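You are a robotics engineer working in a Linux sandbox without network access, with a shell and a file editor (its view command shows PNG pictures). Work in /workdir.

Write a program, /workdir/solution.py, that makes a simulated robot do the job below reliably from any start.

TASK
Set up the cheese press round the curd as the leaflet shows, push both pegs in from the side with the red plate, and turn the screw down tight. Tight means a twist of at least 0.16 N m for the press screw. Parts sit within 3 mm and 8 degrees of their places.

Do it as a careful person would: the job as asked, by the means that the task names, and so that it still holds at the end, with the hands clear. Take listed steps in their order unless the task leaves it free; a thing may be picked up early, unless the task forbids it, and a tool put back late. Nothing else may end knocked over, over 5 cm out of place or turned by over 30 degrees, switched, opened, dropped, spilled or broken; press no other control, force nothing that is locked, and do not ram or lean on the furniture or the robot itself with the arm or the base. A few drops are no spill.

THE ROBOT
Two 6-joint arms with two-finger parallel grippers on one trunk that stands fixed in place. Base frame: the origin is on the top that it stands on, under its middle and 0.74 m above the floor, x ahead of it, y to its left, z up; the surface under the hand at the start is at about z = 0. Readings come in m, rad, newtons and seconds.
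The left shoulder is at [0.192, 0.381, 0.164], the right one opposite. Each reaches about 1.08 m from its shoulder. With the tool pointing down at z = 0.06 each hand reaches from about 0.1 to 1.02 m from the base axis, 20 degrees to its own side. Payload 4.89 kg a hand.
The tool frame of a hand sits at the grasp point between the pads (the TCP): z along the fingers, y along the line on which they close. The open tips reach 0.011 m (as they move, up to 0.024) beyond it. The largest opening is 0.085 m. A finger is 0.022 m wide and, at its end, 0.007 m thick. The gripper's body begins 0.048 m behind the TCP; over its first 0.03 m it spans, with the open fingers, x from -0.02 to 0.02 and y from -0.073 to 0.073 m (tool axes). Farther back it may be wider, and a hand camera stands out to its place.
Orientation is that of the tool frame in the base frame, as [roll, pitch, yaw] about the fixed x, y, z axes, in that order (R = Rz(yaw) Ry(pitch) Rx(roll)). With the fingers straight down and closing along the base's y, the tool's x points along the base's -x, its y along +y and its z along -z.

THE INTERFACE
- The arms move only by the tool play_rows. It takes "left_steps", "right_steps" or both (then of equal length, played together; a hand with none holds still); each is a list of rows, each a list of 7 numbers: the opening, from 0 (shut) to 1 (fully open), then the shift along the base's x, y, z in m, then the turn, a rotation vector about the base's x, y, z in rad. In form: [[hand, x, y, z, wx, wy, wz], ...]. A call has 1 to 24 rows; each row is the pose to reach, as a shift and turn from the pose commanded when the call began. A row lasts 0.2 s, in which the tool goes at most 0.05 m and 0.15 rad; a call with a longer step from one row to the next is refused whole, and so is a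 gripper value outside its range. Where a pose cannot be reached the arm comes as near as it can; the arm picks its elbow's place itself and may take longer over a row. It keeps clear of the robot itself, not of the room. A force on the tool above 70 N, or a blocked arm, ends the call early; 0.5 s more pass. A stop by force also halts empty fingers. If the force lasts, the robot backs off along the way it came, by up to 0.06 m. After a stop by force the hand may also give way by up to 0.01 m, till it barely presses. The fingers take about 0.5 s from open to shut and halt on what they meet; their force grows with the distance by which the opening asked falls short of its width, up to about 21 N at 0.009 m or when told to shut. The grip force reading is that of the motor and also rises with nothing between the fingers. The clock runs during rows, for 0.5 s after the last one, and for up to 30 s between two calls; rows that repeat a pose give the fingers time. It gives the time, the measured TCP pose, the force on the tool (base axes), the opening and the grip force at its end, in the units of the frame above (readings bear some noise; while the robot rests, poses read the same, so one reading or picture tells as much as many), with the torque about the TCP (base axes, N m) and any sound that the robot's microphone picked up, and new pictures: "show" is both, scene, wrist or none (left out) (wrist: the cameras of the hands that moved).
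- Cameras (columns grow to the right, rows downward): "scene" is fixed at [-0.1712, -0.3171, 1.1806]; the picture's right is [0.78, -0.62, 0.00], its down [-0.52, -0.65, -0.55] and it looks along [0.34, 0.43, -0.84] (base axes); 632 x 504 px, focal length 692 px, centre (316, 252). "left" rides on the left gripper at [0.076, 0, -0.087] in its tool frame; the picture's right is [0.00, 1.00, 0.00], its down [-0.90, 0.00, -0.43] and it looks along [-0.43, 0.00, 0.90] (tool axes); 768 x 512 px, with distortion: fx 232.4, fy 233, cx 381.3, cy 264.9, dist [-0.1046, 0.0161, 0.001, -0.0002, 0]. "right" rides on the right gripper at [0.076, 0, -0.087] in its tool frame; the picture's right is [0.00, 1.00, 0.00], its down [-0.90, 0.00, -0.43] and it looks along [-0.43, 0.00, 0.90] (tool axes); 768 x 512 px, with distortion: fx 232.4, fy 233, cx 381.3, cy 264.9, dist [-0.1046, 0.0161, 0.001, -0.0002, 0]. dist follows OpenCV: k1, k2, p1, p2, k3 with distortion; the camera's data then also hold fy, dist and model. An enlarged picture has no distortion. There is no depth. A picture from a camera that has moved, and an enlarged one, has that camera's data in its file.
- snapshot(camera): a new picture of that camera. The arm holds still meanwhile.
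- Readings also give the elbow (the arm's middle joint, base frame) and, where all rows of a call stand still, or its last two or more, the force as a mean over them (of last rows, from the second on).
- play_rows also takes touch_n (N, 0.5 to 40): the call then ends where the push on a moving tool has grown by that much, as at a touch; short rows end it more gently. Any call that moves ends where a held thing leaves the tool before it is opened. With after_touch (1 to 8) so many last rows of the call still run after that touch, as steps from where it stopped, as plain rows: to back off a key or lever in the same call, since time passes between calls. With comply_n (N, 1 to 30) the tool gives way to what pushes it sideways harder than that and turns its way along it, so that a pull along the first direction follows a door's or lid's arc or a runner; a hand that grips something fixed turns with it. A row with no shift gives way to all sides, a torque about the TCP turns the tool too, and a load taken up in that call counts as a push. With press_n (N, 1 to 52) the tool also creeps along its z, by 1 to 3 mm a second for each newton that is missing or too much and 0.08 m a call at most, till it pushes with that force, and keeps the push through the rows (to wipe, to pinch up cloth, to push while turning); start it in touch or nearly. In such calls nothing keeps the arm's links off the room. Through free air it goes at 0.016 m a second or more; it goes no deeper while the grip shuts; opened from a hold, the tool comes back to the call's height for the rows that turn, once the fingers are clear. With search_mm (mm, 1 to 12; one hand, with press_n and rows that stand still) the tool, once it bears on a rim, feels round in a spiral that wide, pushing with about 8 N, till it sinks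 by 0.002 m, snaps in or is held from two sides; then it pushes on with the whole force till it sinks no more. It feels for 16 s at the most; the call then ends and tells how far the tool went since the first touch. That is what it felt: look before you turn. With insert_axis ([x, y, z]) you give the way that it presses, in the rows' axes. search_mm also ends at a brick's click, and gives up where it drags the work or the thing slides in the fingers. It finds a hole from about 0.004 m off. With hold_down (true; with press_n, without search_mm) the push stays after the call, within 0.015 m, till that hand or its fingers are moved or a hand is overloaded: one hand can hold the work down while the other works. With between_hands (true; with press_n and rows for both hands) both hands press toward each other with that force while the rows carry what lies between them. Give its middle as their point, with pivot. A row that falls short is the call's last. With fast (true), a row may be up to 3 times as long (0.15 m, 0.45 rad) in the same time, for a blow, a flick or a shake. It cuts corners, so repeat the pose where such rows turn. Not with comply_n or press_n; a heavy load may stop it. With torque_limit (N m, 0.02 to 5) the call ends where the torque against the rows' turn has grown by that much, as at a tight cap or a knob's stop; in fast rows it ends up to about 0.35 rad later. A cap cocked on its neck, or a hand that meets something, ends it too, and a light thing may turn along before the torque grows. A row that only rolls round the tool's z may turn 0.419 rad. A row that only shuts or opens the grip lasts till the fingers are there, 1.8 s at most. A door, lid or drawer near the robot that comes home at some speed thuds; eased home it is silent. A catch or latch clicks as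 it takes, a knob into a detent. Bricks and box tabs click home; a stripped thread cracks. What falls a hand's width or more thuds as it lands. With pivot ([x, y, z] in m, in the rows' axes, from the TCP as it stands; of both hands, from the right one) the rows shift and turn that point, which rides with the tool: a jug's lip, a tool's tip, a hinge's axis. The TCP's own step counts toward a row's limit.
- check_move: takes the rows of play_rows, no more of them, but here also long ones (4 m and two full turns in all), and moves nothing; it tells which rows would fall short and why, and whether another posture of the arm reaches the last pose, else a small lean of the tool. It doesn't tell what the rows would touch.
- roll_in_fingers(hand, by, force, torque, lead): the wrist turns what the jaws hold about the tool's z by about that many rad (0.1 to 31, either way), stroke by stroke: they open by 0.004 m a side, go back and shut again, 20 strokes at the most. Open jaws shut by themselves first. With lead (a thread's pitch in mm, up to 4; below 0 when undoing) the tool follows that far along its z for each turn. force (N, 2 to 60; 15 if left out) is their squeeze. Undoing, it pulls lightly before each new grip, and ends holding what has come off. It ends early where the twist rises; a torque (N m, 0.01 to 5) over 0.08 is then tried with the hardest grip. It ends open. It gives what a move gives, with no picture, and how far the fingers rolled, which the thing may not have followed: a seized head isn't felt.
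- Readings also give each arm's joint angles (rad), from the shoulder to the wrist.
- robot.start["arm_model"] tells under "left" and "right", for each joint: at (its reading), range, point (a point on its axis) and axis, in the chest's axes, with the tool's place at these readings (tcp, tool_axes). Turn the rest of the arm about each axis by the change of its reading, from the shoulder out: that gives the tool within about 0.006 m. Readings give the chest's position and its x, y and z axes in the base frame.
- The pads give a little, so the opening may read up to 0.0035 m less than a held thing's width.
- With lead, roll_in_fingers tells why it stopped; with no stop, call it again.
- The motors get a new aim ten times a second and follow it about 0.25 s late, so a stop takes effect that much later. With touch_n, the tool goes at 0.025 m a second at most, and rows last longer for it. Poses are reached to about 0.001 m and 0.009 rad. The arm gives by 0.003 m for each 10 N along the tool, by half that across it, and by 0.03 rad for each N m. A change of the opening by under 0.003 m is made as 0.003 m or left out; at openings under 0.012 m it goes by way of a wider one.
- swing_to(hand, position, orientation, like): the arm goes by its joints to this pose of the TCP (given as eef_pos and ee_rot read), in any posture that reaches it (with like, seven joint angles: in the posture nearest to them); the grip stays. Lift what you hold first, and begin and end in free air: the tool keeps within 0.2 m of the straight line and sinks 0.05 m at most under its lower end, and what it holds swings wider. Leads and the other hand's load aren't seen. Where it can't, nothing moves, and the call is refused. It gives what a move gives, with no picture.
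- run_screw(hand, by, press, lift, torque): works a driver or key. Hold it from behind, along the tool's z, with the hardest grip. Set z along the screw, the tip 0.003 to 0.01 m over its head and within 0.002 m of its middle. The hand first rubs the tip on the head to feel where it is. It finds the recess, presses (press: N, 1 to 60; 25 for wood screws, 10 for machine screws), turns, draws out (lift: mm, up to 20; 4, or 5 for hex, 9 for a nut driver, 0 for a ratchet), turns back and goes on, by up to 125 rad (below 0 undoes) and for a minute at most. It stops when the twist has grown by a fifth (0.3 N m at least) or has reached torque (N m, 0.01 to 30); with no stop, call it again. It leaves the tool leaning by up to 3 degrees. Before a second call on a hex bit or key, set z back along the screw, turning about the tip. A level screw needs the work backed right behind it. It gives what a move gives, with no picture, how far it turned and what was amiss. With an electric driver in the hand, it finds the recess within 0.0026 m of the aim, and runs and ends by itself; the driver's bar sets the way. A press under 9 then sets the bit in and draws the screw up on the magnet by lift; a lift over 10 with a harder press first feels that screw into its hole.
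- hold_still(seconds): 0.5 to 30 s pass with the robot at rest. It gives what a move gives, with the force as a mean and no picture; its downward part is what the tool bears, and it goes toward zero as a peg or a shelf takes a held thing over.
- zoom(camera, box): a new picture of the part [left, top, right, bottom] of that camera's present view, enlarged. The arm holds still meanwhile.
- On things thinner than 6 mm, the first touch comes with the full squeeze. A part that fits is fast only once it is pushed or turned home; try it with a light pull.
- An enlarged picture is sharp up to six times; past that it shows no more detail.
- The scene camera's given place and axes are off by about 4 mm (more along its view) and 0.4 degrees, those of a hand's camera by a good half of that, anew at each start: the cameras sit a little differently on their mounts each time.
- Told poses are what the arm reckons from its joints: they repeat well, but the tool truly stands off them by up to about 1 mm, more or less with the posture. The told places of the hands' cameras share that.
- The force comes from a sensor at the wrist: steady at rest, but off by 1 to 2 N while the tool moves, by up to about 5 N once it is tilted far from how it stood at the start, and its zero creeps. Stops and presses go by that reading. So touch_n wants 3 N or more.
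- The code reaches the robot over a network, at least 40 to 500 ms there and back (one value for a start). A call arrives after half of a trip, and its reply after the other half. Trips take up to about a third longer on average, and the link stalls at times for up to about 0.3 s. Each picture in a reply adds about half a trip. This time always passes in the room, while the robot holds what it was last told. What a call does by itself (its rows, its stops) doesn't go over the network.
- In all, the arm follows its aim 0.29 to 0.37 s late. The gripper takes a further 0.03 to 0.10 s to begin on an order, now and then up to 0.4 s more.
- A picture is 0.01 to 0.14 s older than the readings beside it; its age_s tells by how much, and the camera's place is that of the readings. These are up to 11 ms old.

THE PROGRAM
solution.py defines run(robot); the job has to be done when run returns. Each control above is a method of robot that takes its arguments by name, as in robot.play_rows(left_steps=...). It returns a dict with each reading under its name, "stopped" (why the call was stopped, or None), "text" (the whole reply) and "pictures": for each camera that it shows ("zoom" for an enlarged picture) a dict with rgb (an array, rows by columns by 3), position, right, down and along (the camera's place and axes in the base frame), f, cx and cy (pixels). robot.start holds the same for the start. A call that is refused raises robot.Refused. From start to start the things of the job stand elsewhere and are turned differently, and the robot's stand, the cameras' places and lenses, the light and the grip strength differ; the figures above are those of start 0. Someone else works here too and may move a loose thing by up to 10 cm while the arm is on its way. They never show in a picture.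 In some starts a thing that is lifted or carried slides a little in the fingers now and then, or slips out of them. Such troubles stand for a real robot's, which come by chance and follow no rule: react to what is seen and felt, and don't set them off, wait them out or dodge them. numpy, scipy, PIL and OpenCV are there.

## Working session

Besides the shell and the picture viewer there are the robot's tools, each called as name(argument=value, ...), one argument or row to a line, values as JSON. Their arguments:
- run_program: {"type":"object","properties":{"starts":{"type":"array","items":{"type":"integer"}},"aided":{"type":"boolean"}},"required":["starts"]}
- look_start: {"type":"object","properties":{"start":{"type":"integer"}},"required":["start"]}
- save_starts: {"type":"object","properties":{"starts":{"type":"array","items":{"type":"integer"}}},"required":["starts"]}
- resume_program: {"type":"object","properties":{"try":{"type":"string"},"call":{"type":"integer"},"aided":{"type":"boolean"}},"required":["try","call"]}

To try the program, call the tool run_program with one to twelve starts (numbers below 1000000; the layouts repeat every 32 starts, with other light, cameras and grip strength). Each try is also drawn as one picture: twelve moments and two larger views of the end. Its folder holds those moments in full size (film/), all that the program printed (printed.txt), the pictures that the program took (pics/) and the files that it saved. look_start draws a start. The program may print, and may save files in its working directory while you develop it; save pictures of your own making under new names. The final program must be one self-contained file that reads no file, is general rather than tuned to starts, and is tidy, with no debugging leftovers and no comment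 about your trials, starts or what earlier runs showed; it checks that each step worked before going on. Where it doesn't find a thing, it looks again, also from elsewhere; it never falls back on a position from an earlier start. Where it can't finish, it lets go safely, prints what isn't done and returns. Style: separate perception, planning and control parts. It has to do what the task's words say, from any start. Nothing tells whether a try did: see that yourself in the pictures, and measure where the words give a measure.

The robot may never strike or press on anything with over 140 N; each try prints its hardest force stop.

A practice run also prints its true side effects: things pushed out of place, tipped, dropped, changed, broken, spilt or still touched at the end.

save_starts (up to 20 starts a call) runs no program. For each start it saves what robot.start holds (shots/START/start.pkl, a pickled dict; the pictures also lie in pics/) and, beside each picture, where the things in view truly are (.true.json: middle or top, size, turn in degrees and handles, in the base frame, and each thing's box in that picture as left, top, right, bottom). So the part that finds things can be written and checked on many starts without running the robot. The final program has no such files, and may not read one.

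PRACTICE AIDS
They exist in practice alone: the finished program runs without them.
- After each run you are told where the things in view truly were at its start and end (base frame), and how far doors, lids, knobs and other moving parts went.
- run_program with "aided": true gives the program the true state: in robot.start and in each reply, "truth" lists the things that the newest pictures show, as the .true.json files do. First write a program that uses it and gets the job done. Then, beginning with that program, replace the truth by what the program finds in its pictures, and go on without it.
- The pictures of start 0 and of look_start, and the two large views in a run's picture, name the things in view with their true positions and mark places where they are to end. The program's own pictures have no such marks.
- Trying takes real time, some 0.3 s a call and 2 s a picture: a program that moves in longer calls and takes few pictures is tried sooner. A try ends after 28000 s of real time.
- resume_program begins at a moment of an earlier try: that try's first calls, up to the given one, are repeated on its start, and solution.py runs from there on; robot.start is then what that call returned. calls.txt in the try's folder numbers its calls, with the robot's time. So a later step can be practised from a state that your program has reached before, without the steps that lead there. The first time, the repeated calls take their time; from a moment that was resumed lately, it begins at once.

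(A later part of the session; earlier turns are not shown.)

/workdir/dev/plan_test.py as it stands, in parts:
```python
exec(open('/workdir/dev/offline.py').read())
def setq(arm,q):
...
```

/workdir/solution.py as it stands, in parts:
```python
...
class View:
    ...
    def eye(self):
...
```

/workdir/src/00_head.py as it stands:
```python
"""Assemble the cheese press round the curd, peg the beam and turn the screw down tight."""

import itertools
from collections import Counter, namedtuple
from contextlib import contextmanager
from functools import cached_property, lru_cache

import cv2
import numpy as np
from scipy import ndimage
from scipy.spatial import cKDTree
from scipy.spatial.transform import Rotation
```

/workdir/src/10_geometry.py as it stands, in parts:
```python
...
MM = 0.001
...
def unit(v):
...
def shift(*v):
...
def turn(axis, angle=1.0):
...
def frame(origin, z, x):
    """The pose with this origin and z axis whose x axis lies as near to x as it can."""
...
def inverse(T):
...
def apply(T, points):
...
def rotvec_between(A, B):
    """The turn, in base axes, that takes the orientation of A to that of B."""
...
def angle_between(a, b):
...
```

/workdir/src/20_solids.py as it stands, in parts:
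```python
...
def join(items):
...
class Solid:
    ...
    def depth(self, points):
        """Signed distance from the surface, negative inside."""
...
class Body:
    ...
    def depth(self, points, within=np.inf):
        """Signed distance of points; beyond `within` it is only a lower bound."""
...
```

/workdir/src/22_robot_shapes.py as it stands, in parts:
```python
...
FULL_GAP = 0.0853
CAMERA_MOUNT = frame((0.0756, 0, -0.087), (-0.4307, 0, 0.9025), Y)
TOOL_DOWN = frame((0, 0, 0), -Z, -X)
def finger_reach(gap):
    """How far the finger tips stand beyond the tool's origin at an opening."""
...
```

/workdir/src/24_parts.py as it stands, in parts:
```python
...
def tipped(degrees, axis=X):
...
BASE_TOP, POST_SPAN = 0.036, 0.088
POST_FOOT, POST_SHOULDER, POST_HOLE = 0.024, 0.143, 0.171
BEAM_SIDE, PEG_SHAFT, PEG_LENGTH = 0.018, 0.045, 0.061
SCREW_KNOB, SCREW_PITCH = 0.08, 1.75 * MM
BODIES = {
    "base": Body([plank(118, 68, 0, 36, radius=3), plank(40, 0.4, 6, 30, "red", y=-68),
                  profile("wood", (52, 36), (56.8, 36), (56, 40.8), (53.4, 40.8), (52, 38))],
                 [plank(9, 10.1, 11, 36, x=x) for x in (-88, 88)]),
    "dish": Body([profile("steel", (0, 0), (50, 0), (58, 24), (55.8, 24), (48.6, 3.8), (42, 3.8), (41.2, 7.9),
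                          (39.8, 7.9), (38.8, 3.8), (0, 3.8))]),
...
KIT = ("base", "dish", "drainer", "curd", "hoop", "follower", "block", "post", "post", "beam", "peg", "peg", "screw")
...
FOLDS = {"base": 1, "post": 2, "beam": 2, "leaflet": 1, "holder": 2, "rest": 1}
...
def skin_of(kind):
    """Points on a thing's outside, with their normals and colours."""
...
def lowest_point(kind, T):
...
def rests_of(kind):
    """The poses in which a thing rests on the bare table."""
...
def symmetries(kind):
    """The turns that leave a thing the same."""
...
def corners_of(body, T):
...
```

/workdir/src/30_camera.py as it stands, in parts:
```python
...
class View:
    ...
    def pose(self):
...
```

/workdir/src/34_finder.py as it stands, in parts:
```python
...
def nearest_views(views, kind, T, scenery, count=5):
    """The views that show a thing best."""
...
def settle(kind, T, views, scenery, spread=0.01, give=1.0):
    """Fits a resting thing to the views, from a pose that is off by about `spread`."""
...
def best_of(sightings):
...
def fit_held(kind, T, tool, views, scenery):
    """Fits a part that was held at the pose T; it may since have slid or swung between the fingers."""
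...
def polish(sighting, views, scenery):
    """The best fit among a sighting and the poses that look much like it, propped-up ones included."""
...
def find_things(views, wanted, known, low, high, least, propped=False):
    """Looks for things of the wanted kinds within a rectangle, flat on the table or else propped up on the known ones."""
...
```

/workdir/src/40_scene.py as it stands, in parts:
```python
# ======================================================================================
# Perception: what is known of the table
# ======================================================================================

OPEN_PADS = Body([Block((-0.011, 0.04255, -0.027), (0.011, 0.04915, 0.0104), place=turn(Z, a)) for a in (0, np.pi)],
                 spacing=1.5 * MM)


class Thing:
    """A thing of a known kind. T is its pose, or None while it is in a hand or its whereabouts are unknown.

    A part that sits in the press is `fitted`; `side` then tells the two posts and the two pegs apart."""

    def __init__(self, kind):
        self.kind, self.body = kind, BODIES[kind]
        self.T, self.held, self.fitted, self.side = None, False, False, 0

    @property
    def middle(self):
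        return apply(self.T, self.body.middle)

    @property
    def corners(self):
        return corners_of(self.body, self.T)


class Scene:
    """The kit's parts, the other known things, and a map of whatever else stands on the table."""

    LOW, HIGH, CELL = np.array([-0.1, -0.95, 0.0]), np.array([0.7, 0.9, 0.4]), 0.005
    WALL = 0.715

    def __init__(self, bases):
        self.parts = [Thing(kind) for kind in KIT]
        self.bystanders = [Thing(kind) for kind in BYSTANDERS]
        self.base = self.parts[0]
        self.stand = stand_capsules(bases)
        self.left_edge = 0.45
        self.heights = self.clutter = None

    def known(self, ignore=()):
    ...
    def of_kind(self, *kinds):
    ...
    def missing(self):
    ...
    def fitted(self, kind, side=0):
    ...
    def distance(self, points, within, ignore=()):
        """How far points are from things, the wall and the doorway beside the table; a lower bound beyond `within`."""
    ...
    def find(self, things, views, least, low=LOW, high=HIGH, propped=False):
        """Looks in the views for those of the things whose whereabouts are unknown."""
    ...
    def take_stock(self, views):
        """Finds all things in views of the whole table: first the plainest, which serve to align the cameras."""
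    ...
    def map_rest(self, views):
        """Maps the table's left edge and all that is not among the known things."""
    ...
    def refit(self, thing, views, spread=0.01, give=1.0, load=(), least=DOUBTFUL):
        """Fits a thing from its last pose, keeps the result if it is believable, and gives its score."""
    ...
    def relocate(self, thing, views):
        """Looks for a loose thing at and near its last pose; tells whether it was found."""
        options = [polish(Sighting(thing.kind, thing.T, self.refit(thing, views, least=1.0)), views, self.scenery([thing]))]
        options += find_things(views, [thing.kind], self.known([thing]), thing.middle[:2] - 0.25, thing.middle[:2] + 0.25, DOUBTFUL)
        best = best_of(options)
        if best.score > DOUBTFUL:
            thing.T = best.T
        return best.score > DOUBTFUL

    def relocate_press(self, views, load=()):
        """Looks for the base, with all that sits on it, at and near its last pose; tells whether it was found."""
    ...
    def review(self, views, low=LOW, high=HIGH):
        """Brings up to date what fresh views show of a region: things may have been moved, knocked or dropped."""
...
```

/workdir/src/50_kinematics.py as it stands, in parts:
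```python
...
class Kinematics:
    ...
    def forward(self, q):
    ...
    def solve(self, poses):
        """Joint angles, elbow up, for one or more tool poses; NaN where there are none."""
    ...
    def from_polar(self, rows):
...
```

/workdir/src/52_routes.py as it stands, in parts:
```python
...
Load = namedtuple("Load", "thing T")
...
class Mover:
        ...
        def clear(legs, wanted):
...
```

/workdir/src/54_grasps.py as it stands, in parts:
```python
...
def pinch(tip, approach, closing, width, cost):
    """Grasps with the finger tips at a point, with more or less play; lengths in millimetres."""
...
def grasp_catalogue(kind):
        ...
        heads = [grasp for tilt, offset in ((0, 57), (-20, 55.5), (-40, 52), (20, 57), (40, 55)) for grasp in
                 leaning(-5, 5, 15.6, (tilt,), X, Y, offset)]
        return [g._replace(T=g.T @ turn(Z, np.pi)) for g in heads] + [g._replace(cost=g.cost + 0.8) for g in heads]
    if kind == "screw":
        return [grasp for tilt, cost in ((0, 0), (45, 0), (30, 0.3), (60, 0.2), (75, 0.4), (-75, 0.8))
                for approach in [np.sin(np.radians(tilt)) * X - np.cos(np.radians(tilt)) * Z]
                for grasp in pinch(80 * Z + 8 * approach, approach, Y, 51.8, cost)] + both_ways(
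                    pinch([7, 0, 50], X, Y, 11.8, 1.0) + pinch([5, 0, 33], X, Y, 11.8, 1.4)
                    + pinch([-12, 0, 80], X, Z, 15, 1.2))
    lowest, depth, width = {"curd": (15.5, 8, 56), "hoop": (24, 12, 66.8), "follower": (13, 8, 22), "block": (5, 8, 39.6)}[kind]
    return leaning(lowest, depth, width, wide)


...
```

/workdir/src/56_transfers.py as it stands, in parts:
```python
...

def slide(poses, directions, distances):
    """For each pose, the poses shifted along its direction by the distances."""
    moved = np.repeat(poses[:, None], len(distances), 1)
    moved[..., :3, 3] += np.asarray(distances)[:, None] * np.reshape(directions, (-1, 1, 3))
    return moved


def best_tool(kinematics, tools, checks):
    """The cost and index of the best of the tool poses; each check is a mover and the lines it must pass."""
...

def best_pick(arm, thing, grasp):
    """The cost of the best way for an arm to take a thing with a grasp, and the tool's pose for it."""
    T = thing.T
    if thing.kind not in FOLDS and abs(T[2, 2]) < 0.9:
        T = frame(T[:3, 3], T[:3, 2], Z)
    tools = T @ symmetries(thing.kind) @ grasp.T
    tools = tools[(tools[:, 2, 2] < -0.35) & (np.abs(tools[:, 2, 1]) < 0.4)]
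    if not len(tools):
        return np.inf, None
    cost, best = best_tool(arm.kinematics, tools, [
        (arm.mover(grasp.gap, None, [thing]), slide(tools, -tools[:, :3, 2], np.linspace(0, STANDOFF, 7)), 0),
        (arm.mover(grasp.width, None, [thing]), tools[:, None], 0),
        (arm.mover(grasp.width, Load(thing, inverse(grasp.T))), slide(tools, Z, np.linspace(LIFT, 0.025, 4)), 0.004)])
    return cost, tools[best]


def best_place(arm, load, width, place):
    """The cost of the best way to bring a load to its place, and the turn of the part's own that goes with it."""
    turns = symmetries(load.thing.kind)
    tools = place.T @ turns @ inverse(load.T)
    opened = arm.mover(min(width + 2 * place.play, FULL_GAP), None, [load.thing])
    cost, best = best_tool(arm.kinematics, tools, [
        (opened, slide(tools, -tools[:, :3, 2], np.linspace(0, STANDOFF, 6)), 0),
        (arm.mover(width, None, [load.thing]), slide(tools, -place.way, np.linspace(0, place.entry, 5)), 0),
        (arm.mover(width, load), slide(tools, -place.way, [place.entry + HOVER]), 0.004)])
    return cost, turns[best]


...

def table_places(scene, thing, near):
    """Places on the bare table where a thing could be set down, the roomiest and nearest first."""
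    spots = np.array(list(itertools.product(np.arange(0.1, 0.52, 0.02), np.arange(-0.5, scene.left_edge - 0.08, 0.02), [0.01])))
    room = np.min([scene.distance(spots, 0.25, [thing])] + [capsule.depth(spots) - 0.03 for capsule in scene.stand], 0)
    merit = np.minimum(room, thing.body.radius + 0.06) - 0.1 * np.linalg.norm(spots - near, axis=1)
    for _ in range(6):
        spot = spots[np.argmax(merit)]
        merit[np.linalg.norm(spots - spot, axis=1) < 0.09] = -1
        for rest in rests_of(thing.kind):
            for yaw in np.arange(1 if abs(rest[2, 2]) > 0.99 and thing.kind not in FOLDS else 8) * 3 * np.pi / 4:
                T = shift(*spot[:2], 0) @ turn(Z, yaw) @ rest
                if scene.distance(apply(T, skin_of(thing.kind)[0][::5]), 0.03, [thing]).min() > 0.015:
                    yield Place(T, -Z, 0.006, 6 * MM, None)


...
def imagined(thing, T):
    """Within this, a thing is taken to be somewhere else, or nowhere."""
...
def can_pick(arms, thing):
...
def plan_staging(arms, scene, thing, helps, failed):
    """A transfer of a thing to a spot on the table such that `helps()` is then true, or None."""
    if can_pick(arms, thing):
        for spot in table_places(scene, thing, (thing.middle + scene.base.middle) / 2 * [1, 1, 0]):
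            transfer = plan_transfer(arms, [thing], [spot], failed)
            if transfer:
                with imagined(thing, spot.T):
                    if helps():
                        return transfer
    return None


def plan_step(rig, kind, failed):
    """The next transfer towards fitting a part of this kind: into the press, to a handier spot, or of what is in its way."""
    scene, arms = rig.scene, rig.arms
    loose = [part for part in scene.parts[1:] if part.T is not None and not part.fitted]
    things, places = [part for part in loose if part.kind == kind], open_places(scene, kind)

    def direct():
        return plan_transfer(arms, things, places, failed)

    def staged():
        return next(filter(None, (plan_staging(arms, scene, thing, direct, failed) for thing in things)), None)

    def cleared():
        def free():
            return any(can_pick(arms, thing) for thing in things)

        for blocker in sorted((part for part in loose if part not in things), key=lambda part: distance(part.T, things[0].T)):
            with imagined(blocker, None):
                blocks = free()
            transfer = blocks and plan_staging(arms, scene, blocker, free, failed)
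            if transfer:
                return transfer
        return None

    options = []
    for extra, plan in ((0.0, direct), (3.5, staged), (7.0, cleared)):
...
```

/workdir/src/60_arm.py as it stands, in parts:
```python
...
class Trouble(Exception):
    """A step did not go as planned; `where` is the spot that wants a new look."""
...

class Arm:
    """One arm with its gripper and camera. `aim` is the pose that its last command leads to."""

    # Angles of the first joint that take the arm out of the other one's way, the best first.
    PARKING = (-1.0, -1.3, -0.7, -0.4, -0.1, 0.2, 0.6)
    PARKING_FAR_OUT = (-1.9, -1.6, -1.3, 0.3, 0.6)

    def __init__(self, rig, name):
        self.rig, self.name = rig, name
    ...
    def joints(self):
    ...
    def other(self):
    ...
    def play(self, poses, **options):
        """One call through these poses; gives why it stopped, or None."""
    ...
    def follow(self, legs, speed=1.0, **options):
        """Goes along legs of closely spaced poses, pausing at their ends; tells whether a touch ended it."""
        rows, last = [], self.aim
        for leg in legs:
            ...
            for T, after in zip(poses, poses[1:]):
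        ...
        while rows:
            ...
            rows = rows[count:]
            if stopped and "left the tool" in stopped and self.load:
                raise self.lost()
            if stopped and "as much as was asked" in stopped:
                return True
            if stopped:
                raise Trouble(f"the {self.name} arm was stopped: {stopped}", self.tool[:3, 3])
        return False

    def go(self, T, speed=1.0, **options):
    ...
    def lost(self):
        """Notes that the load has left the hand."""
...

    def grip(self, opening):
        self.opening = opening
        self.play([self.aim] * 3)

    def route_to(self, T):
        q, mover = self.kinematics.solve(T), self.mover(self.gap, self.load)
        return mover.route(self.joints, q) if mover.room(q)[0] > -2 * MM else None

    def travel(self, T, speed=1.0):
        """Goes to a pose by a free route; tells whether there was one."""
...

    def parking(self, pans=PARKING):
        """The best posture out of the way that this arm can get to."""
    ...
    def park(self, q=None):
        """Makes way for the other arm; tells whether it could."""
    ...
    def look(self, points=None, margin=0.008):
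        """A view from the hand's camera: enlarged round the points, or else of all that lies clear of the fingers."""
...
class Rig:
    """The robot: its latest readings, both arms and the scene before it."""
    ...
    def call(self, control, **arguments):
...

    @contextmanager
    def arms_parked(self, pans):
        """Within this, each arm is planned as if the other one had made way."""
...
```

```bash
cd /workdir && cat > dev/ed.py <<'EOF'
def sub(f,a,b,n=1):
    f='/workdir/'+f; s=open(f).read(); assert s.count(a)==n,(f,a,s.count(a)); open(f,'w').write(s.replace(a,b))
EOF
python - <<'EOF'
import sys; sys.path.insert(0,'/workdir/dev')
from ed import sub
sub('src/40_scene.py','''        options = [polish(Sighting(thing.kind, thing.T, self.refit(thing, views, least=1.0)), views, self.scenery([thing]))]
        options += find_things(views, [thing.kind], self.known([thing]), thing.middle[:2] - 0.25, thing.middle[:2] + 0.25, DOUBTFUL)
        best = best_of(options)
''','''        scenery, middle = self.scenery([thing]), thing.middle[:2]
        best = best_of([polish(settle(thing.kind, thing.T, views, scenery), views, scenery)]
                       + find_things(views, [thing.kind], self.known([thing]), middle - 0.25, middle + 0.25, DOUBTFUL))
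''')
s=open('/workdir/src/56_transfers.py').read()
head,rest=s.split('def slide(poses',1)
open('/workdir/src/55_places.py','w').write('''# ======================================================================================
# Planning: where the parts belong
# ======================================================================================

Place = namedtuple("Place", "T way entry side")
Place.__doc__ = "A part's goal pose, and the way it moves into it and from how far; `side` is None for a spot on the table."

Fit = namedtuple("Fit", "entry play slack pushes")
Fit.__doc__ = """How a part goes in: its travel (mm), the room for opening the fingers (mm), how far short of home it
may be let go (mm), and the pushes to try on it (N)."""

FITS = {"dish": Fit(10, 3.7, 2, (4,)), "drainer": Fit(10, 1.7, 2, (4, 7)), "curd": Fit(18, 4, 3, ()),
        "hoop": Fit(41, 4, 2, (4, 7)), "follower": Fit(21, 4, 2.5, (4,)), "block": Fit(17, 4, 2.5, (4, 7)),
        "post": Fit(29, 8, 2, (4, 9, 16)), "beam": Fit(53, 6, 2, (4, 8, 14)), "peg": Fit(42, 4, 22, (5,)),
        "screw": Fit(50, 4, 24, (4, 8))}

# For each part on the press's axis: the part that centres it, and its height over that part in millimetres.
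STACK = {"dish": ("base", 36), "drainer": ("dish", 3.8), "curd": ("drainer", 5), "hoop": ("drainer", 5),
         "follower": ("hoop", 36), "block": ("follower", 21.3), "screw": ("beam", -16.3)}


def supports_of(scene, kind, side):
    """The parts besides the base that settle where a part has to go."""
    if kind == "peg":
        return [scene.fitted("post", side), scene.fitted("beam")]
    return [] if kind in ("dish", "post", "beam") else [scene.fitted(STACK[kind][0])]


def place_of(scene, kind, side=0):
    """Where a part belongs in the press as it stands."""
    base, supports, way = scene.base.T, supports_of(scene, kind, side), -Z
    if kind == "post":
        T = base @ shift(side * POST_SPAN, 0, BASE_TOP - POST_FOOT)
    elif kind == "beam":
        T = base @ shift((BASE_TOP - POST_FOOT + POST_SHOULDER) * Z)
    elif kind == "peg":
        post, beam = supports
        hole, way = apply(post.T, POST_HOLE * Z), unit(beam.T[:3, 1] * [1, 1, 0])
        to_beam_side = (apply(beam.T, [side * POST_SPAN, -BEAM_SIDE, 0]) - hole) @ way
        T = frame(hole + (to_beam_side + PEG_SHAFT) * way, -way, base[:3, 0])
    else:
        T = frame(apply(supports[0].T if supports else base, STACK[kind][1] * MM * Z), Z, base[:3, 0])
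    return Place(T, way, FITS[kind].entry * MM, side)


def open_places(scene, kind):
    return [place_of(scene, kind, side) for side in ((-1, 1) if KIT.count(kind) > 1 else (0,)) if not scene.fitted(kind, side)]


def next_kind(scene):
    """The kind of part that the leaflet calls for next, or None once all are in."""
    return next((kind for kind in KIT[1:] if not all(part.fitted for part in scene.of_kind(kind))), None)


def misfit(kind, T, place):
    """How a part at the pose T stands off a place: short of home along the way in, across that way, and in angle."""
    middle = BODIES[kind].middle
    offset = apply(place.T, middle) - apply(T, middle)
    short = offset @ place.way
    axes = (2, 0) if kind in FOLDS else (2,)
    angle = max(angle_between(T[:3, a] * (np.sign(T[:3, a] @ place.T[:3, a]) if a == 0 or kind in ("curd", "hoop") else 1),
                              place.T[:3, a]) for a in axes)
    return short, np.linalg.norm(offset - short * place.way), angle


def seat(scene, part):
    """Books a part as fitted if it sits in one of its open places; tells whether it does."""
    kind = part.kind
    for place in open_places(scene, kind):
        short, across, angle = misfit(kind, part.T, place)
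        if (-(0.014 if kind == "screw" else 3 * MM) < short < (FITS[kind].slack + 0.5) * MM
                and across < (1.6 * MM if kind in ("dish", "curd") else 2.5 * MM) and angle < np.radians(6)):
            if kind not in ("peg", "screw"):
                aside = (part.middle - apply(place.T, part.body.middle)) * [1, 1, 0]
                part.T = shift(aside * (kind in STACK)) @ place.T
            part.fitted, part.side = True, place.side
            return True
    return False


def table_places(scene, thing, near):
    """Places on the bare table where a thing could be set down, the roomiest and nearest first."""
    spots = np.array(list(itertools.product(np.arange(0.1, 0.52, 0.02), np.arange(-0.5, scene.left_edge - 0.08, 0.02), [0.01])))
    room = np.min([scene.distance(spots, 0.25, [thing])] + [capsule.depth(spots) - 0.03 for capsule in scene.stand], 0)
    merit = np.minimum(room, thing.body.radius + 0.06) - 0.1 * np.linalg.norm(spots - near * [1, 1, 0], axis=1)
    for _ in range(6):
        spot = spots[np.argmax(merit)]
        merit[np.linalg.norm(spots - spot, axis=1) < 0.09] = -1
        for rest in rests_of(thing.kind)[:-1 if thing.kind == "peg" else None]:
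            if thing.kind in ("peg", "screw") and rest[2, 2] > 0.99:
                continue
            for yaw in np.arange(1 if abs(rest[2, 2]) > 0.99 and thing.kind not in FOLDS else 8) * 3 * np.pi / 4:
                T = shift(*spot[:2], 0) @ turn(Z, yaw) @ rest
                if scene.distance(apply(T, skin_of(thing.kind)[0][::5]), 0.03, [thing]).min() > 0.015:
                    yield Place(T, -Z, 0.008, None)
''')
open('/workdir/src/56_transfers.py','w').write('''# ======================================================================================
# Planning: which hand takes which part, and how
# ======================================================================================

STANDOFF, LIFT, HOVER = 0.075, 0.06, 0.02

Transfer = namedtuple("Transfer", "cost arm thing grasp tool place parking")


def slide(poses'''+rest)
f='src/56_transfers.py'
s=open('/workdir/'+f).read()
a=s.index('def table_places'); b=s.index('@contextmanager')
open('/workdir/'+f,'w').write(s[:a]+s[b:])
sub(f,'''def best_pick(arm, thing, grasp):
    """The cost of the best way for an arm to take a thing with a grasp, and the tool's pose for it."""
    T = thing.T
    if thing.kind not in FOLDS and abs(T[2, 2]) < 0.9:
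        T = frame(T[:3, 3], T[:3, 2], Z)
    tools = T @ symmetries(thing.kind) @ grasp.T
''','''def grasp_frame(thing):
    """A thing's pose, less the roll of a round thing that lies on its side."""
    T = thing.T
    return frame(T[:3, 3], T[:3, 2], Z) if thing.kind not in FOLDS and abs(T[2, 2]) < 0.9 else T


def best_pick(arm, thing, grasp):
    """The cost of the best way for an arm to take a thing with a grasp, and the tool's pose for it."""
    tools = grasp_frame(thing) @ symmetries(thing.kind) @ grasp.T
''')
sub(f,'''    opened = arm.mover(min(width + 2 * place.play, FULL_GAP), None, [load.thing])
''','''    opened = arm.mover(released_gap(load.thing.kind, width), None, [load.thing])
''')
sub(f,'''def best_place(arm, load, width, place):''','''def released_gap(kind, width):
    return min(width + 2 * FITS[kind].play * MM, FULL_GAP)


def best_place(arm, load, width, place):''')
sub(f,'(thing.middle + scene.base.middle) / 2 * [1, 1, 0]','(thing.middle + scene.base.middle) / 2')
sub(f,'''    loose = [part for part in scene.parts[1:] if part.T is not None and not part.fitted]
''','''    loose = scene.loose()
''')
sub(f,'''        def free():
            return any(can_pick(arms, thing) for thing in things)

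        for blocker in sorted((part for part in loose if part not in things), key=lambda part: distance(part.T, things[0].T)):
            with imagined(blocker, None):
                blocks = free()
            transfer = blocks and plan_staging(arms, scene, blocker, free, failed)
''','''        def free():
            return any(can_pick(arms, thing) for thing in things)

        def gap_to(blocker):
            return min(np.linalg.norm(blocker.middle - thing.middle) for thing in things + [scene.base])

        helps = direct if free() else free
        for blocker in sorted((part for part in loose if part not in things), key=gap_to)[:5]:
            with imagined(blocker, None):
                blocks = helps()
            transfer = blocks and plan_staging(arms, scene, blocker, helps, failed)
''')
open('/workdir/'+f,'a').write('''

def best_hand(rig, plan):
    """The arm for which `plan(arm)`, a cost and a tool pose, comes out best, with that pose and the other arm's parking."""
    for pans in (Arm.PARKING, Arm.PARKING_FAR_OUT):
        with rig.arms_parked(pans):
            options = [(*plan(arm), arm, arm.other.planned_parking) for arm in rig.arms]
        cost, tool, arm, parking = min(options, key=lambda option: option[0] + 0.5 * distance(option[1], option[2].tool))
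        if np.isfinite(cost):
            return arm, tool, parking
    return None


def best_push(arm, peg, way):
    """The cost of the best pose in which the shut finger tips meet the head of a peg that is home, and that pose."""
    head = apply(place_of(arm.rig.scene, "peg", peg.side).T, PEG_LENGTH * Z) - 2 * MM * Z
    tools = []
    for tilt, side in itertools.product(np.radians([15, 35, 0, 55]), (1, -1)):
        R = frame((0, 0, 0), np.sin(tilt) * way - np.cos(tilt) * Z, -side * way)
        tools.append(shift(head - apply(R, [-side * 0.011, 0, finger_reach(0)])) @ R)
    tools, mover = np.array(tools), arm.mover(0, None, [peg])
    behind = shift(-(FITS["peg"].slack + 6) * MM * way) @ tools
    cost, best = best_tool(arm.kinematics, tools, [(mover, slide(tools, -way, np.linspace(0, 0.03, 4)), 0),
                                                   (mover, slide(behind, -tools[:, :3, 2], np.linspace(0, STANDOFF, 5)), 0)])
    return cost, tools[best]


def best_knob_grip(arm, screw, gap):
    """The cost of the best pose for turning the screw's knob from above, and that pose."""
    tools = shift(apply(screw.T, (SCREW_KNOB + 0.009) * Z)) @ TOOL_DOWN @ symmetries("screw")
    cost, best = best_tool(arm.kinematics, tools, [(arm.mover(gap, None, [screw]), slide(tools, Z, np.linspace(-0.01, STANDOFF, 6)), 0)])
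    return cost, tools[best]
''')
sub('src/54_grasps.py','pinch([-12, 0, 80], X, Z, 15, 1.2))','pinch([-12, 0, 80], X, Z, 15, 2.0))')

# ---- arm
f='src/60_arm.py'
sub(f,'''            if stopped and "left the tool" in stopped and self.load:
                raise self.lost()
            if stopped and "as much as was asked" in stopped:
                return True
            if stopped:
''','''            unsteady = stopped and "left the tool" in stopped
            if unsteady:
                self.grip(self.opening)
            if self.load and self.gap < 2 * MM:
                raise self.lost()
            if stopped and "as much as was asked" in stopped:
                return True
            if unsteady:
                raise Trouble(f"the {self.name} hand's grip was unsteady")
            if stopped:
''')
sub(f,'''    def grip(self, opening):
        self.opening = opening
        self.play([self.aim] * 3)
''','''    def grip(self, opening):
        """Sets the opening and waits for the fingers; a soft thing that gives way may end a call early."""
        self.opening = opening
        for _ in range(3):
            if not self.play([self.aim] * 3):
                break
''')
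sub(f,'''    def parking(self, pans=PARKING):''','''    def move_to(self, T, speed=1.0):
        if not self.travel(T, speed):
            raise Trouble(f"the {self.name} arm found no free route")

    def withdraw(self):
        """Backs the hand out of a tight spot, as far as it can without touching anything."""
        away = Z if self.load else -self.aim[:3, 2]
        mover = self.mover(self.gap, self.load)
        rooms = mover.room(self.kinematics.solve(slide(self.aim[None], away, np.linspace(0, STANDOFF, 6))[0]))
        steps = np.flatnonzero(np.cumprod(rooms > min(rooms[0], 0) - 0.01))
        if rooms[0] < 0.02 and len(steps) > 1:
            self.go(shift(steps[-1] * STANDOFF / 5 * away) @ self.aim, 0.12, touch_n=10)

    def parking(self, pans=PARKING):''')
EOF
cat > src/70_looking.py <<'EOF'
# ======================================================================================
# Control: moving the cameras to look
# ======================================================================================

# Postures from which an arm's camera covers its half of the table: pan, the wrist's reach, and the hand's pitch.
SURVEY = ((0.85, 0.27, 0.0), (0.5, 0.38, 0.1), (0.15, 0.44, 0.15), (0.15, 0.2, 0.0), (-0.45, 0.4, 0.15),
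          (-0.75, 0.17, 0.0), (-1.35, 0.24, 0.0))
SECOND_SURVEY = ((0.7, 0.4, 0.3), (0.55, 0.15, -0.3), (0.3, 0.3, -0.4), (-0.15, 0.42, -0.1), (-0.3, 0.25, -0.4),
                 (-0.9, 0.35, -0.2), (-1.25, 0.17, -0.4))


def facing(direction, yaw):
    """The tool's orientation in which its camera sees along a direction, clear of the fingers."""
    return frame((0, 0, 0), direction, [np.cos(yaw), np.sin(yaw), 0]) @ turn(X, -0.33) @ inverse(CAMERA_MOUNT)


def travel_to_any(arm, tools):
    """Goes to the first of the poses that the arm can take with room to spare; tells whether there was one."""
    tools = np.array(tools)
    room = arm.mover(arm.gap, arm.load).room(arm.kinematics.solve(tools))
    return any(arm.travel(T) for T in tools[room > 0.012][:3])


def go_to_viewpoint(arm, target, far, tilt, azimuth, yaw=0.0):
    """Goes to see a target from about this side; the angles count from the direction in which the arm reaches."""
    heading = np.arctan2(*(target - arm.kinematics.base)[1::-1])
    ahead, wanted = apply(turn(Z, heading), X), apply(turn(Z, heading + azimuth) @ turn(Y, tilt), Z)
    return travel_to_any(arm, [
        shift(target + (far + more) * unit(wanted + lean * ahead)) @ facing(-wanted - lean * ahead, heading - np.pi / 2 + yaw + twist)
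        for lean, more, twist in itertools.product((0, -0.4, 0.4, -0.8), (0, 0.07), (0, -0.6, 0.6, -1.3, 1.3))])


def look_at_shoulder(arm, pan):
    """Views of the table round the arm's column, where its shoulder will swing, taken with the first joint at `pan`."""
    kinematics, views = arm.kinematics, []
    for far in (0.42, 0.22):
        chain = {name: v[0] for name, v in kinematics.chain(kinematics.from_polar(np.array([[pan, far, 0.45, 0, 0, 0]]))).items()}
        sight = kinematics.base * [1, 1, 0] + 0.2 * chain["side"] + 0.08 * chain["link"] - chain["knuckle"]
        turns = [facing(sight, np.arctan2(chain["link"][1], chain["link"][0]) + yaw) for yaw in (-1.57, -0.8, -2.4)]
        if travel_to_any(arm, [pose(R[:3, :3], chain["knuckle"] + kinematics.hand * R[:3, 2]) for R in turns]):
            views.append(arm.look())
    return views


def survey_with(arm, postures):
    kinematics, views = arm.kinematics, []
    for pan, far, pitch in postures:
        if arm.travel(kinematics.forward(kinematics.from_polar(np.array([[pan, far, 0.42, 0, 0, pan]]))[0]) @ turn(Y, pitch)):
            views.append(arm.look())
    return views


def survey(rig, postures):
    """Views of the whole table."""
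    views = []
    for arm in sorted(rig.arms, key=lambda arm: -arm.joints[0]):
        arm.other.park()
        views += survey_with(arm, postures[::1 if arm.joints[0] > -0.3 else -1])
    return views


def first_survey(rig):
    """Views of the whole table, taken so that no shoulder swings before standing posts have been looked for."""
    scene, views = rig.scene, [arm.look() for arm in rig.arms]
    pans = {arm: arm.joints[0] for arm in rig.arms}
    early = views + [view for arm in rig.arms for view in look_at_shoulder(arm, pans[arm])]
    scene.find(scene.of_kind("post"), early, 0.45)
    for arm in sorted(rig.arms, key=lambda arm: -pans[arm]):
        arm.other.park()
        for pan in np.arange(pans[arm] + 0.7, 0.6, 0.7):
            early += look_at_shoulder(arm, pan)
            scene.find(scene.of_kind("post"), early, 0.45)
        views += survey_with(arm, SURVEY)
    return views


def look_round(rig, spot, radius=0.2):
    """Views of a spot and what lies round it, from several sides."""
    spot, views = np.array([*spot[:2], min(spot[2], 0.1)]), []
    points = spot + radius * np.array([X, -X, Y, -Y])
    for arm in sorted(rig.arms, key=lambda arm: abs(np.linalg.norm(spot - arm.kinematics.base) - 0.45)):
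        if len(views) < 3:
            arm.other.park()
            for tilt, azimuth in ((0.5, 1.6), (0.0, 0.0), (0.5, -1.6), (0.45, np.pi)):
                if go_to_viewpoint(arm, spot, 0.38, tilt, azimuth):
                    views.append(arm.look(points))
    return views


def look_again(rig, spot):
    """Brings the scene up to date round a spot, and over the whole table if a part is then missing."""
    scene = rig.scene
    views = look_round(rig, spot)
    scene.review(views, np.maximum(spot - [0.3, 0.3, 1], scene.LOW), np.minimum(spot + [0.3, 0.3, 1], scene.HIGH))
    if scene.missing():
        search_table(rig, views)


def search_table(rig, views):
    """Looks over the whole table, twice if need be, for what is missing; `views` are still valid ones."""
    for postures in (SURVEY, SECOND_SURVEY):
        views = views + survey(rig, postures)
        rig.scene.review(views)
        if not rig.scene.missing():
            break
    rig.scene.map_rest(views)


def calibrate(arm):
    """Finds how the arm's camera truly sits, from views of the base from all round and of its own finger pads."""
    scene = arm.rig.scene
    arm.other.park()
    for _ in range(2):
        views = []
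        for far, tilt, azimuth, yaw in ((0.27, 0.05, 0, 1.5), (0.3, 0.55, -1.6, 0), (0.3, 0.55, 1.6, 0), (0.27, 0.05, 0, -1.5)):
            if go_to_viewpoint(arm, scene.base.middle, far, tilt, azimuth, yaw):
                views.append(arm.look(scene.base.corners, 0.012))
        pads = arm.look(corners_of(OPEN_PADS, arm.tool), 0.003)
        pads.screens = []
        if len(views) < 2 or scene.calibrate(arm.camera, arm.name, views + [pads]):
            return
        look_again(arm.rig, scene.base.middle)


def explore(rig):
    """Finds the kit and all else on the table, and calibrates the cameras."""
    scene, views = rig.scene, first_survey(rig)
    scene.take_stock(views)
    if scene.missing():
        views += survey(rig, SECOND_SURVEY)
        scene.take_stock(views)
    if scene.base.T is None:
        raise Unfinished("the base was not found")
    for arm in sorted(rig.arms, key=lambda arm: -arm.joints[0]):
        calibrate(arm)
    for thing in scene.known([scene.base]):
        scene.refit(thing, nearest_views(views, thing.kind, thing.T, scene.scenery([thing])), 0.004)
EOF
cat > src/80_skills.py <<'EOF'
# ======================================================================================
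# Control: handling the parts
# ======================================================================================

CURD_GAP = 0.0515
TIGHT = 0.3


def close_to(A, B, length, angle):
    return distance(A, B) < length and np.linalg.norm(rotvec_between(A, B)) < angle


def carrying_speed(arm):
    return 0.4 if arm.load.thing.kind == "curd" else 0.7


def observe(arm, thing):
    """Looks at a loose thing from where the hand is, and for it if it isn't where it was."""
    scene, views = arm.rig.scene, [arm.look(thing.corners, 0.012)]
    if scene.refit(thing, views, least=SURE) < SURE and not scene.relocate(thing, views + [arm.look()]):
        where, thing.T = thing.middle, None
        raise Trouble(f"the {thing.kind} is not where it was seen", where)


def approach(arm, thing, grasp, tool):
    """Brings the open fingers round a thing, looking at it on the way."""
    arm.grip(grasp.gap)
    for _ in range(3):
        hold = inverse(grasp_frame(thing)) @ tool
        arm.move_to(tool @ shift(0, 0, -STANDOFF))
        observe(arm, thing)
        if close_to(grasp_frame(thing) @ hold, tool, 4 * MM, 0.07):
            arm.go(grasp_frame(thing) @ hold @ shift(0, 0, -0.035), 0.4)
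            observe(arm, thing)
            if close_to(grasp_frame(thing) @ hold, tool, 5 * MM, 0.09):
                tool = grasp_frame(thing) @ hold
                arm.go(tool @ shift(0, 0, -0.028), 0.3)
                if arm.go(tool, 0.08, touch_n=5) and distance(arm.tool, tool) > 2.5 * MM:
                    raise Trouble(f"the fingers met something beside the {thing.kind}", thing.middle)
                return
            arm.withdraw()
        cost, tool = best_pick(arm, thing, grasp)
        if not np.isfinite(cost):
            break
    raise Trouble(f"the {thing.kind} has to be taken another way")


def take(arm, thing, grasp, tool):
    """Picks a thing up and measures how it sits in the hand."""
    approach(arm, thing, grasp, tool)
    held, where = inverse(arm.tool) @ thing.T, thing.middle
    arm.grip(CURD_GAP if thing.kind == "curd" else 0.0)
    if thing.kind != "curd" and not -4 * MM < arm.gap - grasp.width < 3 * MM:
        arm.grip(grasp.gap)
        raise Trouble(f"the fingers did not shut on the {thing.kind} as they should", where)
    if thing.kind == "post" and abs(arm.gap - grasp.width) > 1.1 * MM:
        held = held @ tipped(90, Z)
    arm.load, thing.T, thing.held = Load(thing, held), None, True
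    start = arm.aim
    if arm.go(shift(0.014 * Z) @ start, 0.1, touch_n=12):
        arm.go(start, 0.1, touch_n=12)
        let_go(arm)
        raise Trouble(f"the {thing.kind} is caught on something", where)
    arm.go(shift(LIFT * Z) @ start, 0.4)
    measure_load(arm, [look_at_load(arm)])


def look_at_load(arm):
    return arm.look(apply(arm.tool @ arm.load.T, skin_of(arm.load.thing.kind)[0][::7]))


def measure_load(arm, views):
    """Updates how the load sits in the hand, from views taken where the hand is now."""
    thing, held = arm.load
    sighting = fit_held(thing.kind, arm.tool @ held, arm.tool, views, arm.rig.scene.scenery())
    if sighting.score < 0.4:
        raise arm.lost() if thing.kind == "curd" else Trouble(f"the {thing.kind} has shifted in the hand")
    arm.load = Load(thing, inverse(arm.tool) @ sighting.T)


def sight_place(arm, place):
    """Measures the load and the press afresh; gives the place as it then turns out."""
    scene, thing = arm.rig.scene, arm.load.thing
    skin = skin_of(thing.kind)[0][::7]
    points = apply(arm.tool @ arm.load.T, skin)
    leading = points[points @ place.way > (points @ place.way).max() - 0.03]
    views = [arm.look(np.vstack([leading, leading + (place.T[:3, 3] - (arm.tool @ arm.load.T)[:3, 3]) / 2]), 0.012),
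             arm.look(np.vstack([points, scene.base.corners]))]
    measure_load(arm, views)
    if place.side is None:
        return place
    load = [(thing.body, arm.tool @ arm.load.T)]
    if scene.refit(scene.base, views, 0.003, load=load, least=SURE) < SURE:
        if not scene.relocate_press(views + [arm.look()], load):
            raise Trouble("the base is not where it was seen", scene.base.middle)
    for support in supports_of(scene, thing.kind, place.side):
        scene.refit(support, views, 0.0015, 0.5, load)
    return place_of(scene, thing.kind, place.side)


def tool_for(arm, place, spin, back):
    """The tool's pose that holds the load `back` short of its place."""
    return shift(-back * place.way) @ place.T @ spin @ inverse(arm.load.T)


def hover(arm, place):
    """Carries the load to just before its place; gives that place as last seen, and the load's turn in it."""
    for _ in range(4):
        cost, spin = best_place(arm, arm.load, arm.gap, place)
        if not np.isfinite(cost):
            break
        arm.move_to(tool_for(arm, place, spin, place.entry + HOVER), carrying_speed(arm))
        place = sight_place(arm, place)
        if close_to(tool_for(arm, place, spin, place.entry + HOVER), arm.aim, 8 * MM, 0.08):
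            return place, spin
    raise Trouble(f"the {arm.load.thing.kind} can't be brought to its place as it is held")


def push_in(arm, place, spin, aside):
    """Moves the load into its place, harder if it sticks; gives how far short of home it ends."""
    kind = arm.load.thing.kind
    arm.go(shift(aside) @ tool_for(arm, place, spin, place.entry - 2 * MM), 0.2)
    if kind == "curd":
        arm.go(tool_for(arm, place, spin, 0.7 * MM), 0.08)
    beyond = MM if kind == "peg" else 7 * MM
    for force in FITS[kind].pushes if place.side is not None else FITS[kind].pushes[:1]:
        arm.go(shift(aside) @ tool_for(arm, place, spin, -beyond), 0.05, touch_n=force)
        if misfit(kind, arm.tool @ arm.load.T, place)[0] < 1.5 * MM:
            break
    return misfit(kind, arm.tool @ arm.load.T, place)[0]


def let_go(arm, spin=np.eye(4)):
    """Opens the fingers and draws the hand back."""
    thing, held = arm.load
    thing.T, thing.held, arm.load = arm.tool @ held @ inverse(spin), False, None
    arm.grip(released_gap(thing.kind, BODIES["curd"].high[0] * 2 if thing.kind == "curd" else arm.gap))
    arm.go(arm.aim @ shift(0, 0, -0.025), 0.15)
    arm.go(arm.aim @ shift(0, 0, 0.025 - STANDOFF), 0.4)


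def deliver(arm, place):
    """Takes the load to its place, lets go, and checks by eye how it sits."""
    scene, thing = arm.rig.scene, arm.load.thing
    place, spin = hover(arm, place)
    for attempt in range(5):
        arm.go(tool_for(arm, place, spin, place.entry), 0.3)
        place = sight_place(arm, place)
        if not close_to(tool_for(arm, place, spin, place.entry), arm.aim, 4 * MM, 0.05):
            arm.go(shift(-HOVER * place.way) @ arm.aim, 0.3)
            place, spin = hover(arm, place)
            continue
        aside = place.T[:3, :3] @ apply(turn(Z, 2.1 * attempt), 0.7 * MM * X) * (attempt > 1)
        if push_in(arm, place, spin, aside) < (FITS[thing.kind].slack * MM if place.side is not None else 0.01):
            break
        arm.go(shift(((tool_for(arm, place, spin, place.entry + 3 * MM) - arm.aim)[:3, 3] @ place.way) * place.way) @ arm.aim, 0.1)
    else:
        arm.go(shift(-HOVER * place.way) @ arm.aim, 0.3)
        raise Trouble(f"the {thing.kind} would not go into its place")
    let_go(arm, np.eye(4) if thing.kind == "screw" else spin)
    seen = scene.refit(thing, [arm.look(thing.corners)], 0.003, 1.5) > DOUBTFUL
    if not seen or (place.side is not None and not seat(scene, thing)):
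        raise Trouble(f"the {thing.kind} does not seem to sit right", thing.middle)


def set_aside(arm):
    """Puts the load down on a free spot of the table."""
    thing = arm.load.thing
    for place in table_places(arm.rig.scene, thing, arm.tool[:3, 3]):
        if np.isfinite(best_place(arm, arm.load, arm.gap, place)[0]):
            place, spin = place, best_place(arm, arm.load, arm.gap, place)[1]
            if arm.travel(tool_for(arm, place, spin, place.entry + 0.04), carrying_speed(arm)):
                break
    arm.go(shift(-lowest_point(thing.kind, arm.tool @ arm.load.T) * Z - (-MM if thing.kind == "curd" else 0.02) * Z) @ arm.aim,
           0.08, touch_n=4)
    let_go(arm)
    return thing.middle


def peg_gap(scene, peg):
    return misfit("peg", peg.T, place_of(scene, "peg", peg.side))[0]


def push_home(rig, peg):
    """Pushes a peg's head up to the beam with the shut fingers."""
    scene = rig.scene
    way = place_of(scene, "peg", peg.side).way
    chosen = best_hand(rig, lambda arm: best_push(arm, peg, way))
    if not chosen:
        raise Trouble("no hand can get behind the peg")
    arm, tool, parking = chosen
    arm.other.park(parking)
    arm.grip(0.0)
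    behind = shift(-(peg_gap(scene, peg) + 6 * MM) * way) @ tool
    arm.move_to(behind @ shift(0, 0, -0.05))
    arm.go(behind, 0.2)
    arm.go(shift(1.5 * MM * way) @ tool, 0.03, touch_n=4)
    arm.go(behind, 0.2)
    arm.go(behind @ shift(0, 0, -STANDOFF), 0.4)
    peg.T = shift(peg_gap(scene, peg) * way) @ peg.T
    check_peg(arm, peg)


def check_peg(arm, peg):
    scene = arm.rig.scene
    views = [arm.look(peg.corners, 0.025)]
    for thing in supports_of(scene, "peg", peg.side):
        scene.refit(thing, views, 0.002, 0.3)
    if scene.refit(peg, views, 0.003, 0.5) < DOUBTFUL:
        raise Trouble("a peg is not where it was put", peg.middle)


def screw_gap(scene):
    """How far the screw's tip stands over the pressure block."""
    block = scene.fitted("block")
    return scene.fitted("screw").T[2, 3] - apply(block.T, block.body.high[2] * Z)[2]


def tighten(rig):
    """Turns the screw down till it resists with the twist TIGHT."""
    scene, screw, gap = rig.scene, rig.scene.fitted("screw"), 0.066
    chosen = best_hand(rig, lambda arm: best_knob_grip(arm, screw, gap))
    if not chosen:
        raise Trouble("no hand can get at the screw")
    arm, tool, parking = chosen
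    arm.other.park(parking)
    arm.grip(gap)
    arm.move_to(shift(STANDOFF * Z) @ tool)
    check_screw(arm, screw)
    tool = pose(tool[:3, :3], [*place_of(scene, "screw").T[:2, 3], screw.T[2, 3] + SCREW_KNOB + 0.009])
    arm.go(shift(0.03 * Z) @ tool, 0.3)
    if arm.go(tool, 0.08, touch_n=5):
        raise Trouble("the fingers met the screw's knob", screw.middle)
    for _ in range(6):
        stopped = arm.roll(25, TIGHT, SCREW_PITCH)
        if stopped:
            break
    screw.T = shift((arm.tool[2, 3] - tool[2, 3]) * Z) @ screw.T
    arm.grip(gap)
    arm.go(shift(STANDOFF * Z) @ arm.aim, 0.3)
    check_screw(arm, screw)
    if not stopped or "torque asked for" not in stopped:
        raise Trouble(f"the screw did not come tight ({stopped})")
    if screw_gap(scene) > 3 * MM:
        raise Trouble("the screw is stuck above the block", screw.middle)


def check_screw(arm, screw):
    scene, beam = arm.rig.scene, arm.rig.scene.fitted("beam")
    views = [arm.look(screw.corners), arm.look(beam.corners)]
    scenery = scene.scenery([screw])
    best = best_of(settle("screw", screw.T @ tipped(degrees, Z), views, scenery, 0.002, 3) for degrees in (0, 15, 30, 45))
    if best.score < DOUBTFUL or scene.refit(beam, views, 0.002, 0.5) < DOUBTFUL:
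        raise Trouble("the screw is not where it was put", screw.middle)
    screw.T = best.T
EOF
cat > src/90_main.py <<'EOF'
# ======================================================================================
# The job
# ======================================================================================


class Job:
    """Works through the leaflet, always doing what the state of the press calls for next."""

    PATIENCE = 8

    def __init__(self, rig):
        self.rig, self.scene = rig, rig.scene
        self.transfer, self.failed, self.doubtful = None, [], []
        self.troubles, self.pushes = Counter(), Counter()
        self.tight = False

    def remaining(self):
        """What is still to be done, in words."""
        todo = [f"the {part.kind} is not fitted" for part in self.scene.parts[1:] if not part.fitted]
        todo += ["a peg is not pushed home" for _ in self.loose_pegs(3 * MM)]
        return todo + ["the screw is not tight"] * (not self.tight)

    def loose_pegs(self, gap):
        return [peg for peg in self.scene.of_kind("peg")
                if peg.fitted and all(supports_of(self.scene, "peg", peg.side)) and peg_gap(self.scene, peg) > gap]

    def carry_out(self):
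        explore(self.rig)
        while self.remaining() or self.doubtful:
            try:
                self.recover()
                self.step()
            except Trouble as trouble:
                self.note(trouble)

    def note(self, trouble):
        print(f"trouble: {trouble}")
        kind = next_kind(self.scene)
        self.troubles[kind] += 1
        if self.troubles[kind] > self.PATIENCE * max(KIT.count(kind), 1):
            raise Unfinished(str(trouble))
        self.failed += [self.transfer] * (self.transfer is not None)
        self.doubtful += [trouble.where] * (trouble.where is not None)

    def recover(self):
        """After a trouble: frees the hands, then looks again where there is doubt."""
        transfer, self.transfer = self.transfer, None
        for arm in self.rig.arms:
            if transfer or self.doubtful:
                arm.withdraw()
            if arm.load and transfer and not self.doubtful and self.failed.count(transfer) < 2 and transfer.place.side is not None:
                self.transfer = transfer
                measure_load(arm, [look_at_load(arm)])
                deliver(arm, place_of(self.scene, transfer.thing.kind, transfer.place.side))
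                self.transfer = None
            elif arm.load:
                self.doubtful.append(set_aside(arm))
        while self.doubtful:
            look_again(self.rig, self.doubtful.pop())

    def step(self):
        scene, kind = self.scene, next_kind(self.scene)
        pegs = [peg for peg in self.loose_pegs(MM) if self.pushes[peg] < 3]
        if any(seat(scene, part) for part in scene.loose() if part.kind == kind):
            return
        if pegs:
            self.pushes[pegs[0]] += 1
            push_home(self.rig, pegs[0])
        elif kind:
            self.fetch(kind)
        elif not self.tight:
            tighten(self.rig)
            self.tight = True
            self.doubtful.append(scene.fitted("beam").middle)
        elif self.remaining():
            raise Unfinished("a peg would not go in further")

    def fetch(self, kind):
        """Makes one transfer towards fitting a part of this kind."""
        if not any(part.kind == kind for part in self.scene.loose()):
            search_table(self.rig, [])
        parts = [part for part in self.scene.loose() if part.kind == kind]
        if not parts:
            raise Unfinished(f"the {kind} was not found")
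        self.transfer = transfer = plan_step(self.rig, kind, self.failed)
        if not transfer:
            raise Trouble(f"no way was found to take the {kind}", parts[0].middle)
        transfer.arm.other.park(transfer.parking)
        take(transfer.arm, transfer.thing, transfer.grasp, transfer.tool)
        deliver(transfer.arm, transfer.place)
        if kind == "peg" and transfer.thing.fitted:
            check_peg(transfer.arm, transfer.thing)
        self.transfer = None

    def leave(self):
        """Puts down whatever is still held and takes both hands clear."""
        for arm in self.rig.arms:
            with suppress(Trouble):
                arm.withdraw()
                if arm.load:
                    set_aside(arm)
        for arm in self.rig.arms:
            with suppress(Trouble):
                arm.park()


def run(robot):
    job = Job(Rig(robot))
    try:
        job.carry_out()
    except (Trouble, Unfinished) as reason:
        print(f"giving up: {reason}")
    job.leave()
    print("not done: " + "; ".join(job.remaining()) if job.remaining() else "the press is set up, pegged and tight")
EOF
python - <<'EOF'
import sys; sys.path.insert(0,'/workdir/dev')
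from ed import sub
sub('src/00_head.py','import contextmanager','import contextmanager, suppress')
f='src/60_arm.py'
sub(f,'''class Arm:''','''class Unfinished(Exception):
    """The job can't be brought to its end."""


class Arm:''')
sub(f,'''    def route_to(self, T):''','''    def roll(self, angle, torque, pitch):
        """Turns what lies between the fingers, stroke by stroke, following a thread; gives why it stopped, or None."""
        reply = self.rig.call("roll_in_fingers", hand=self.name, by=angle, force=15, torque=torque, lead=pitch / MM)
        self.aim, self.opening = self.tool, self.gap
        return reply["stopped"]

    def route_to(self, T):''')
sub('src/90_main.py','self.failed.count(transfer) < 2','sum(t is transfer for t in self.failed) < 2')
EOF
```

```text
(no output)
```

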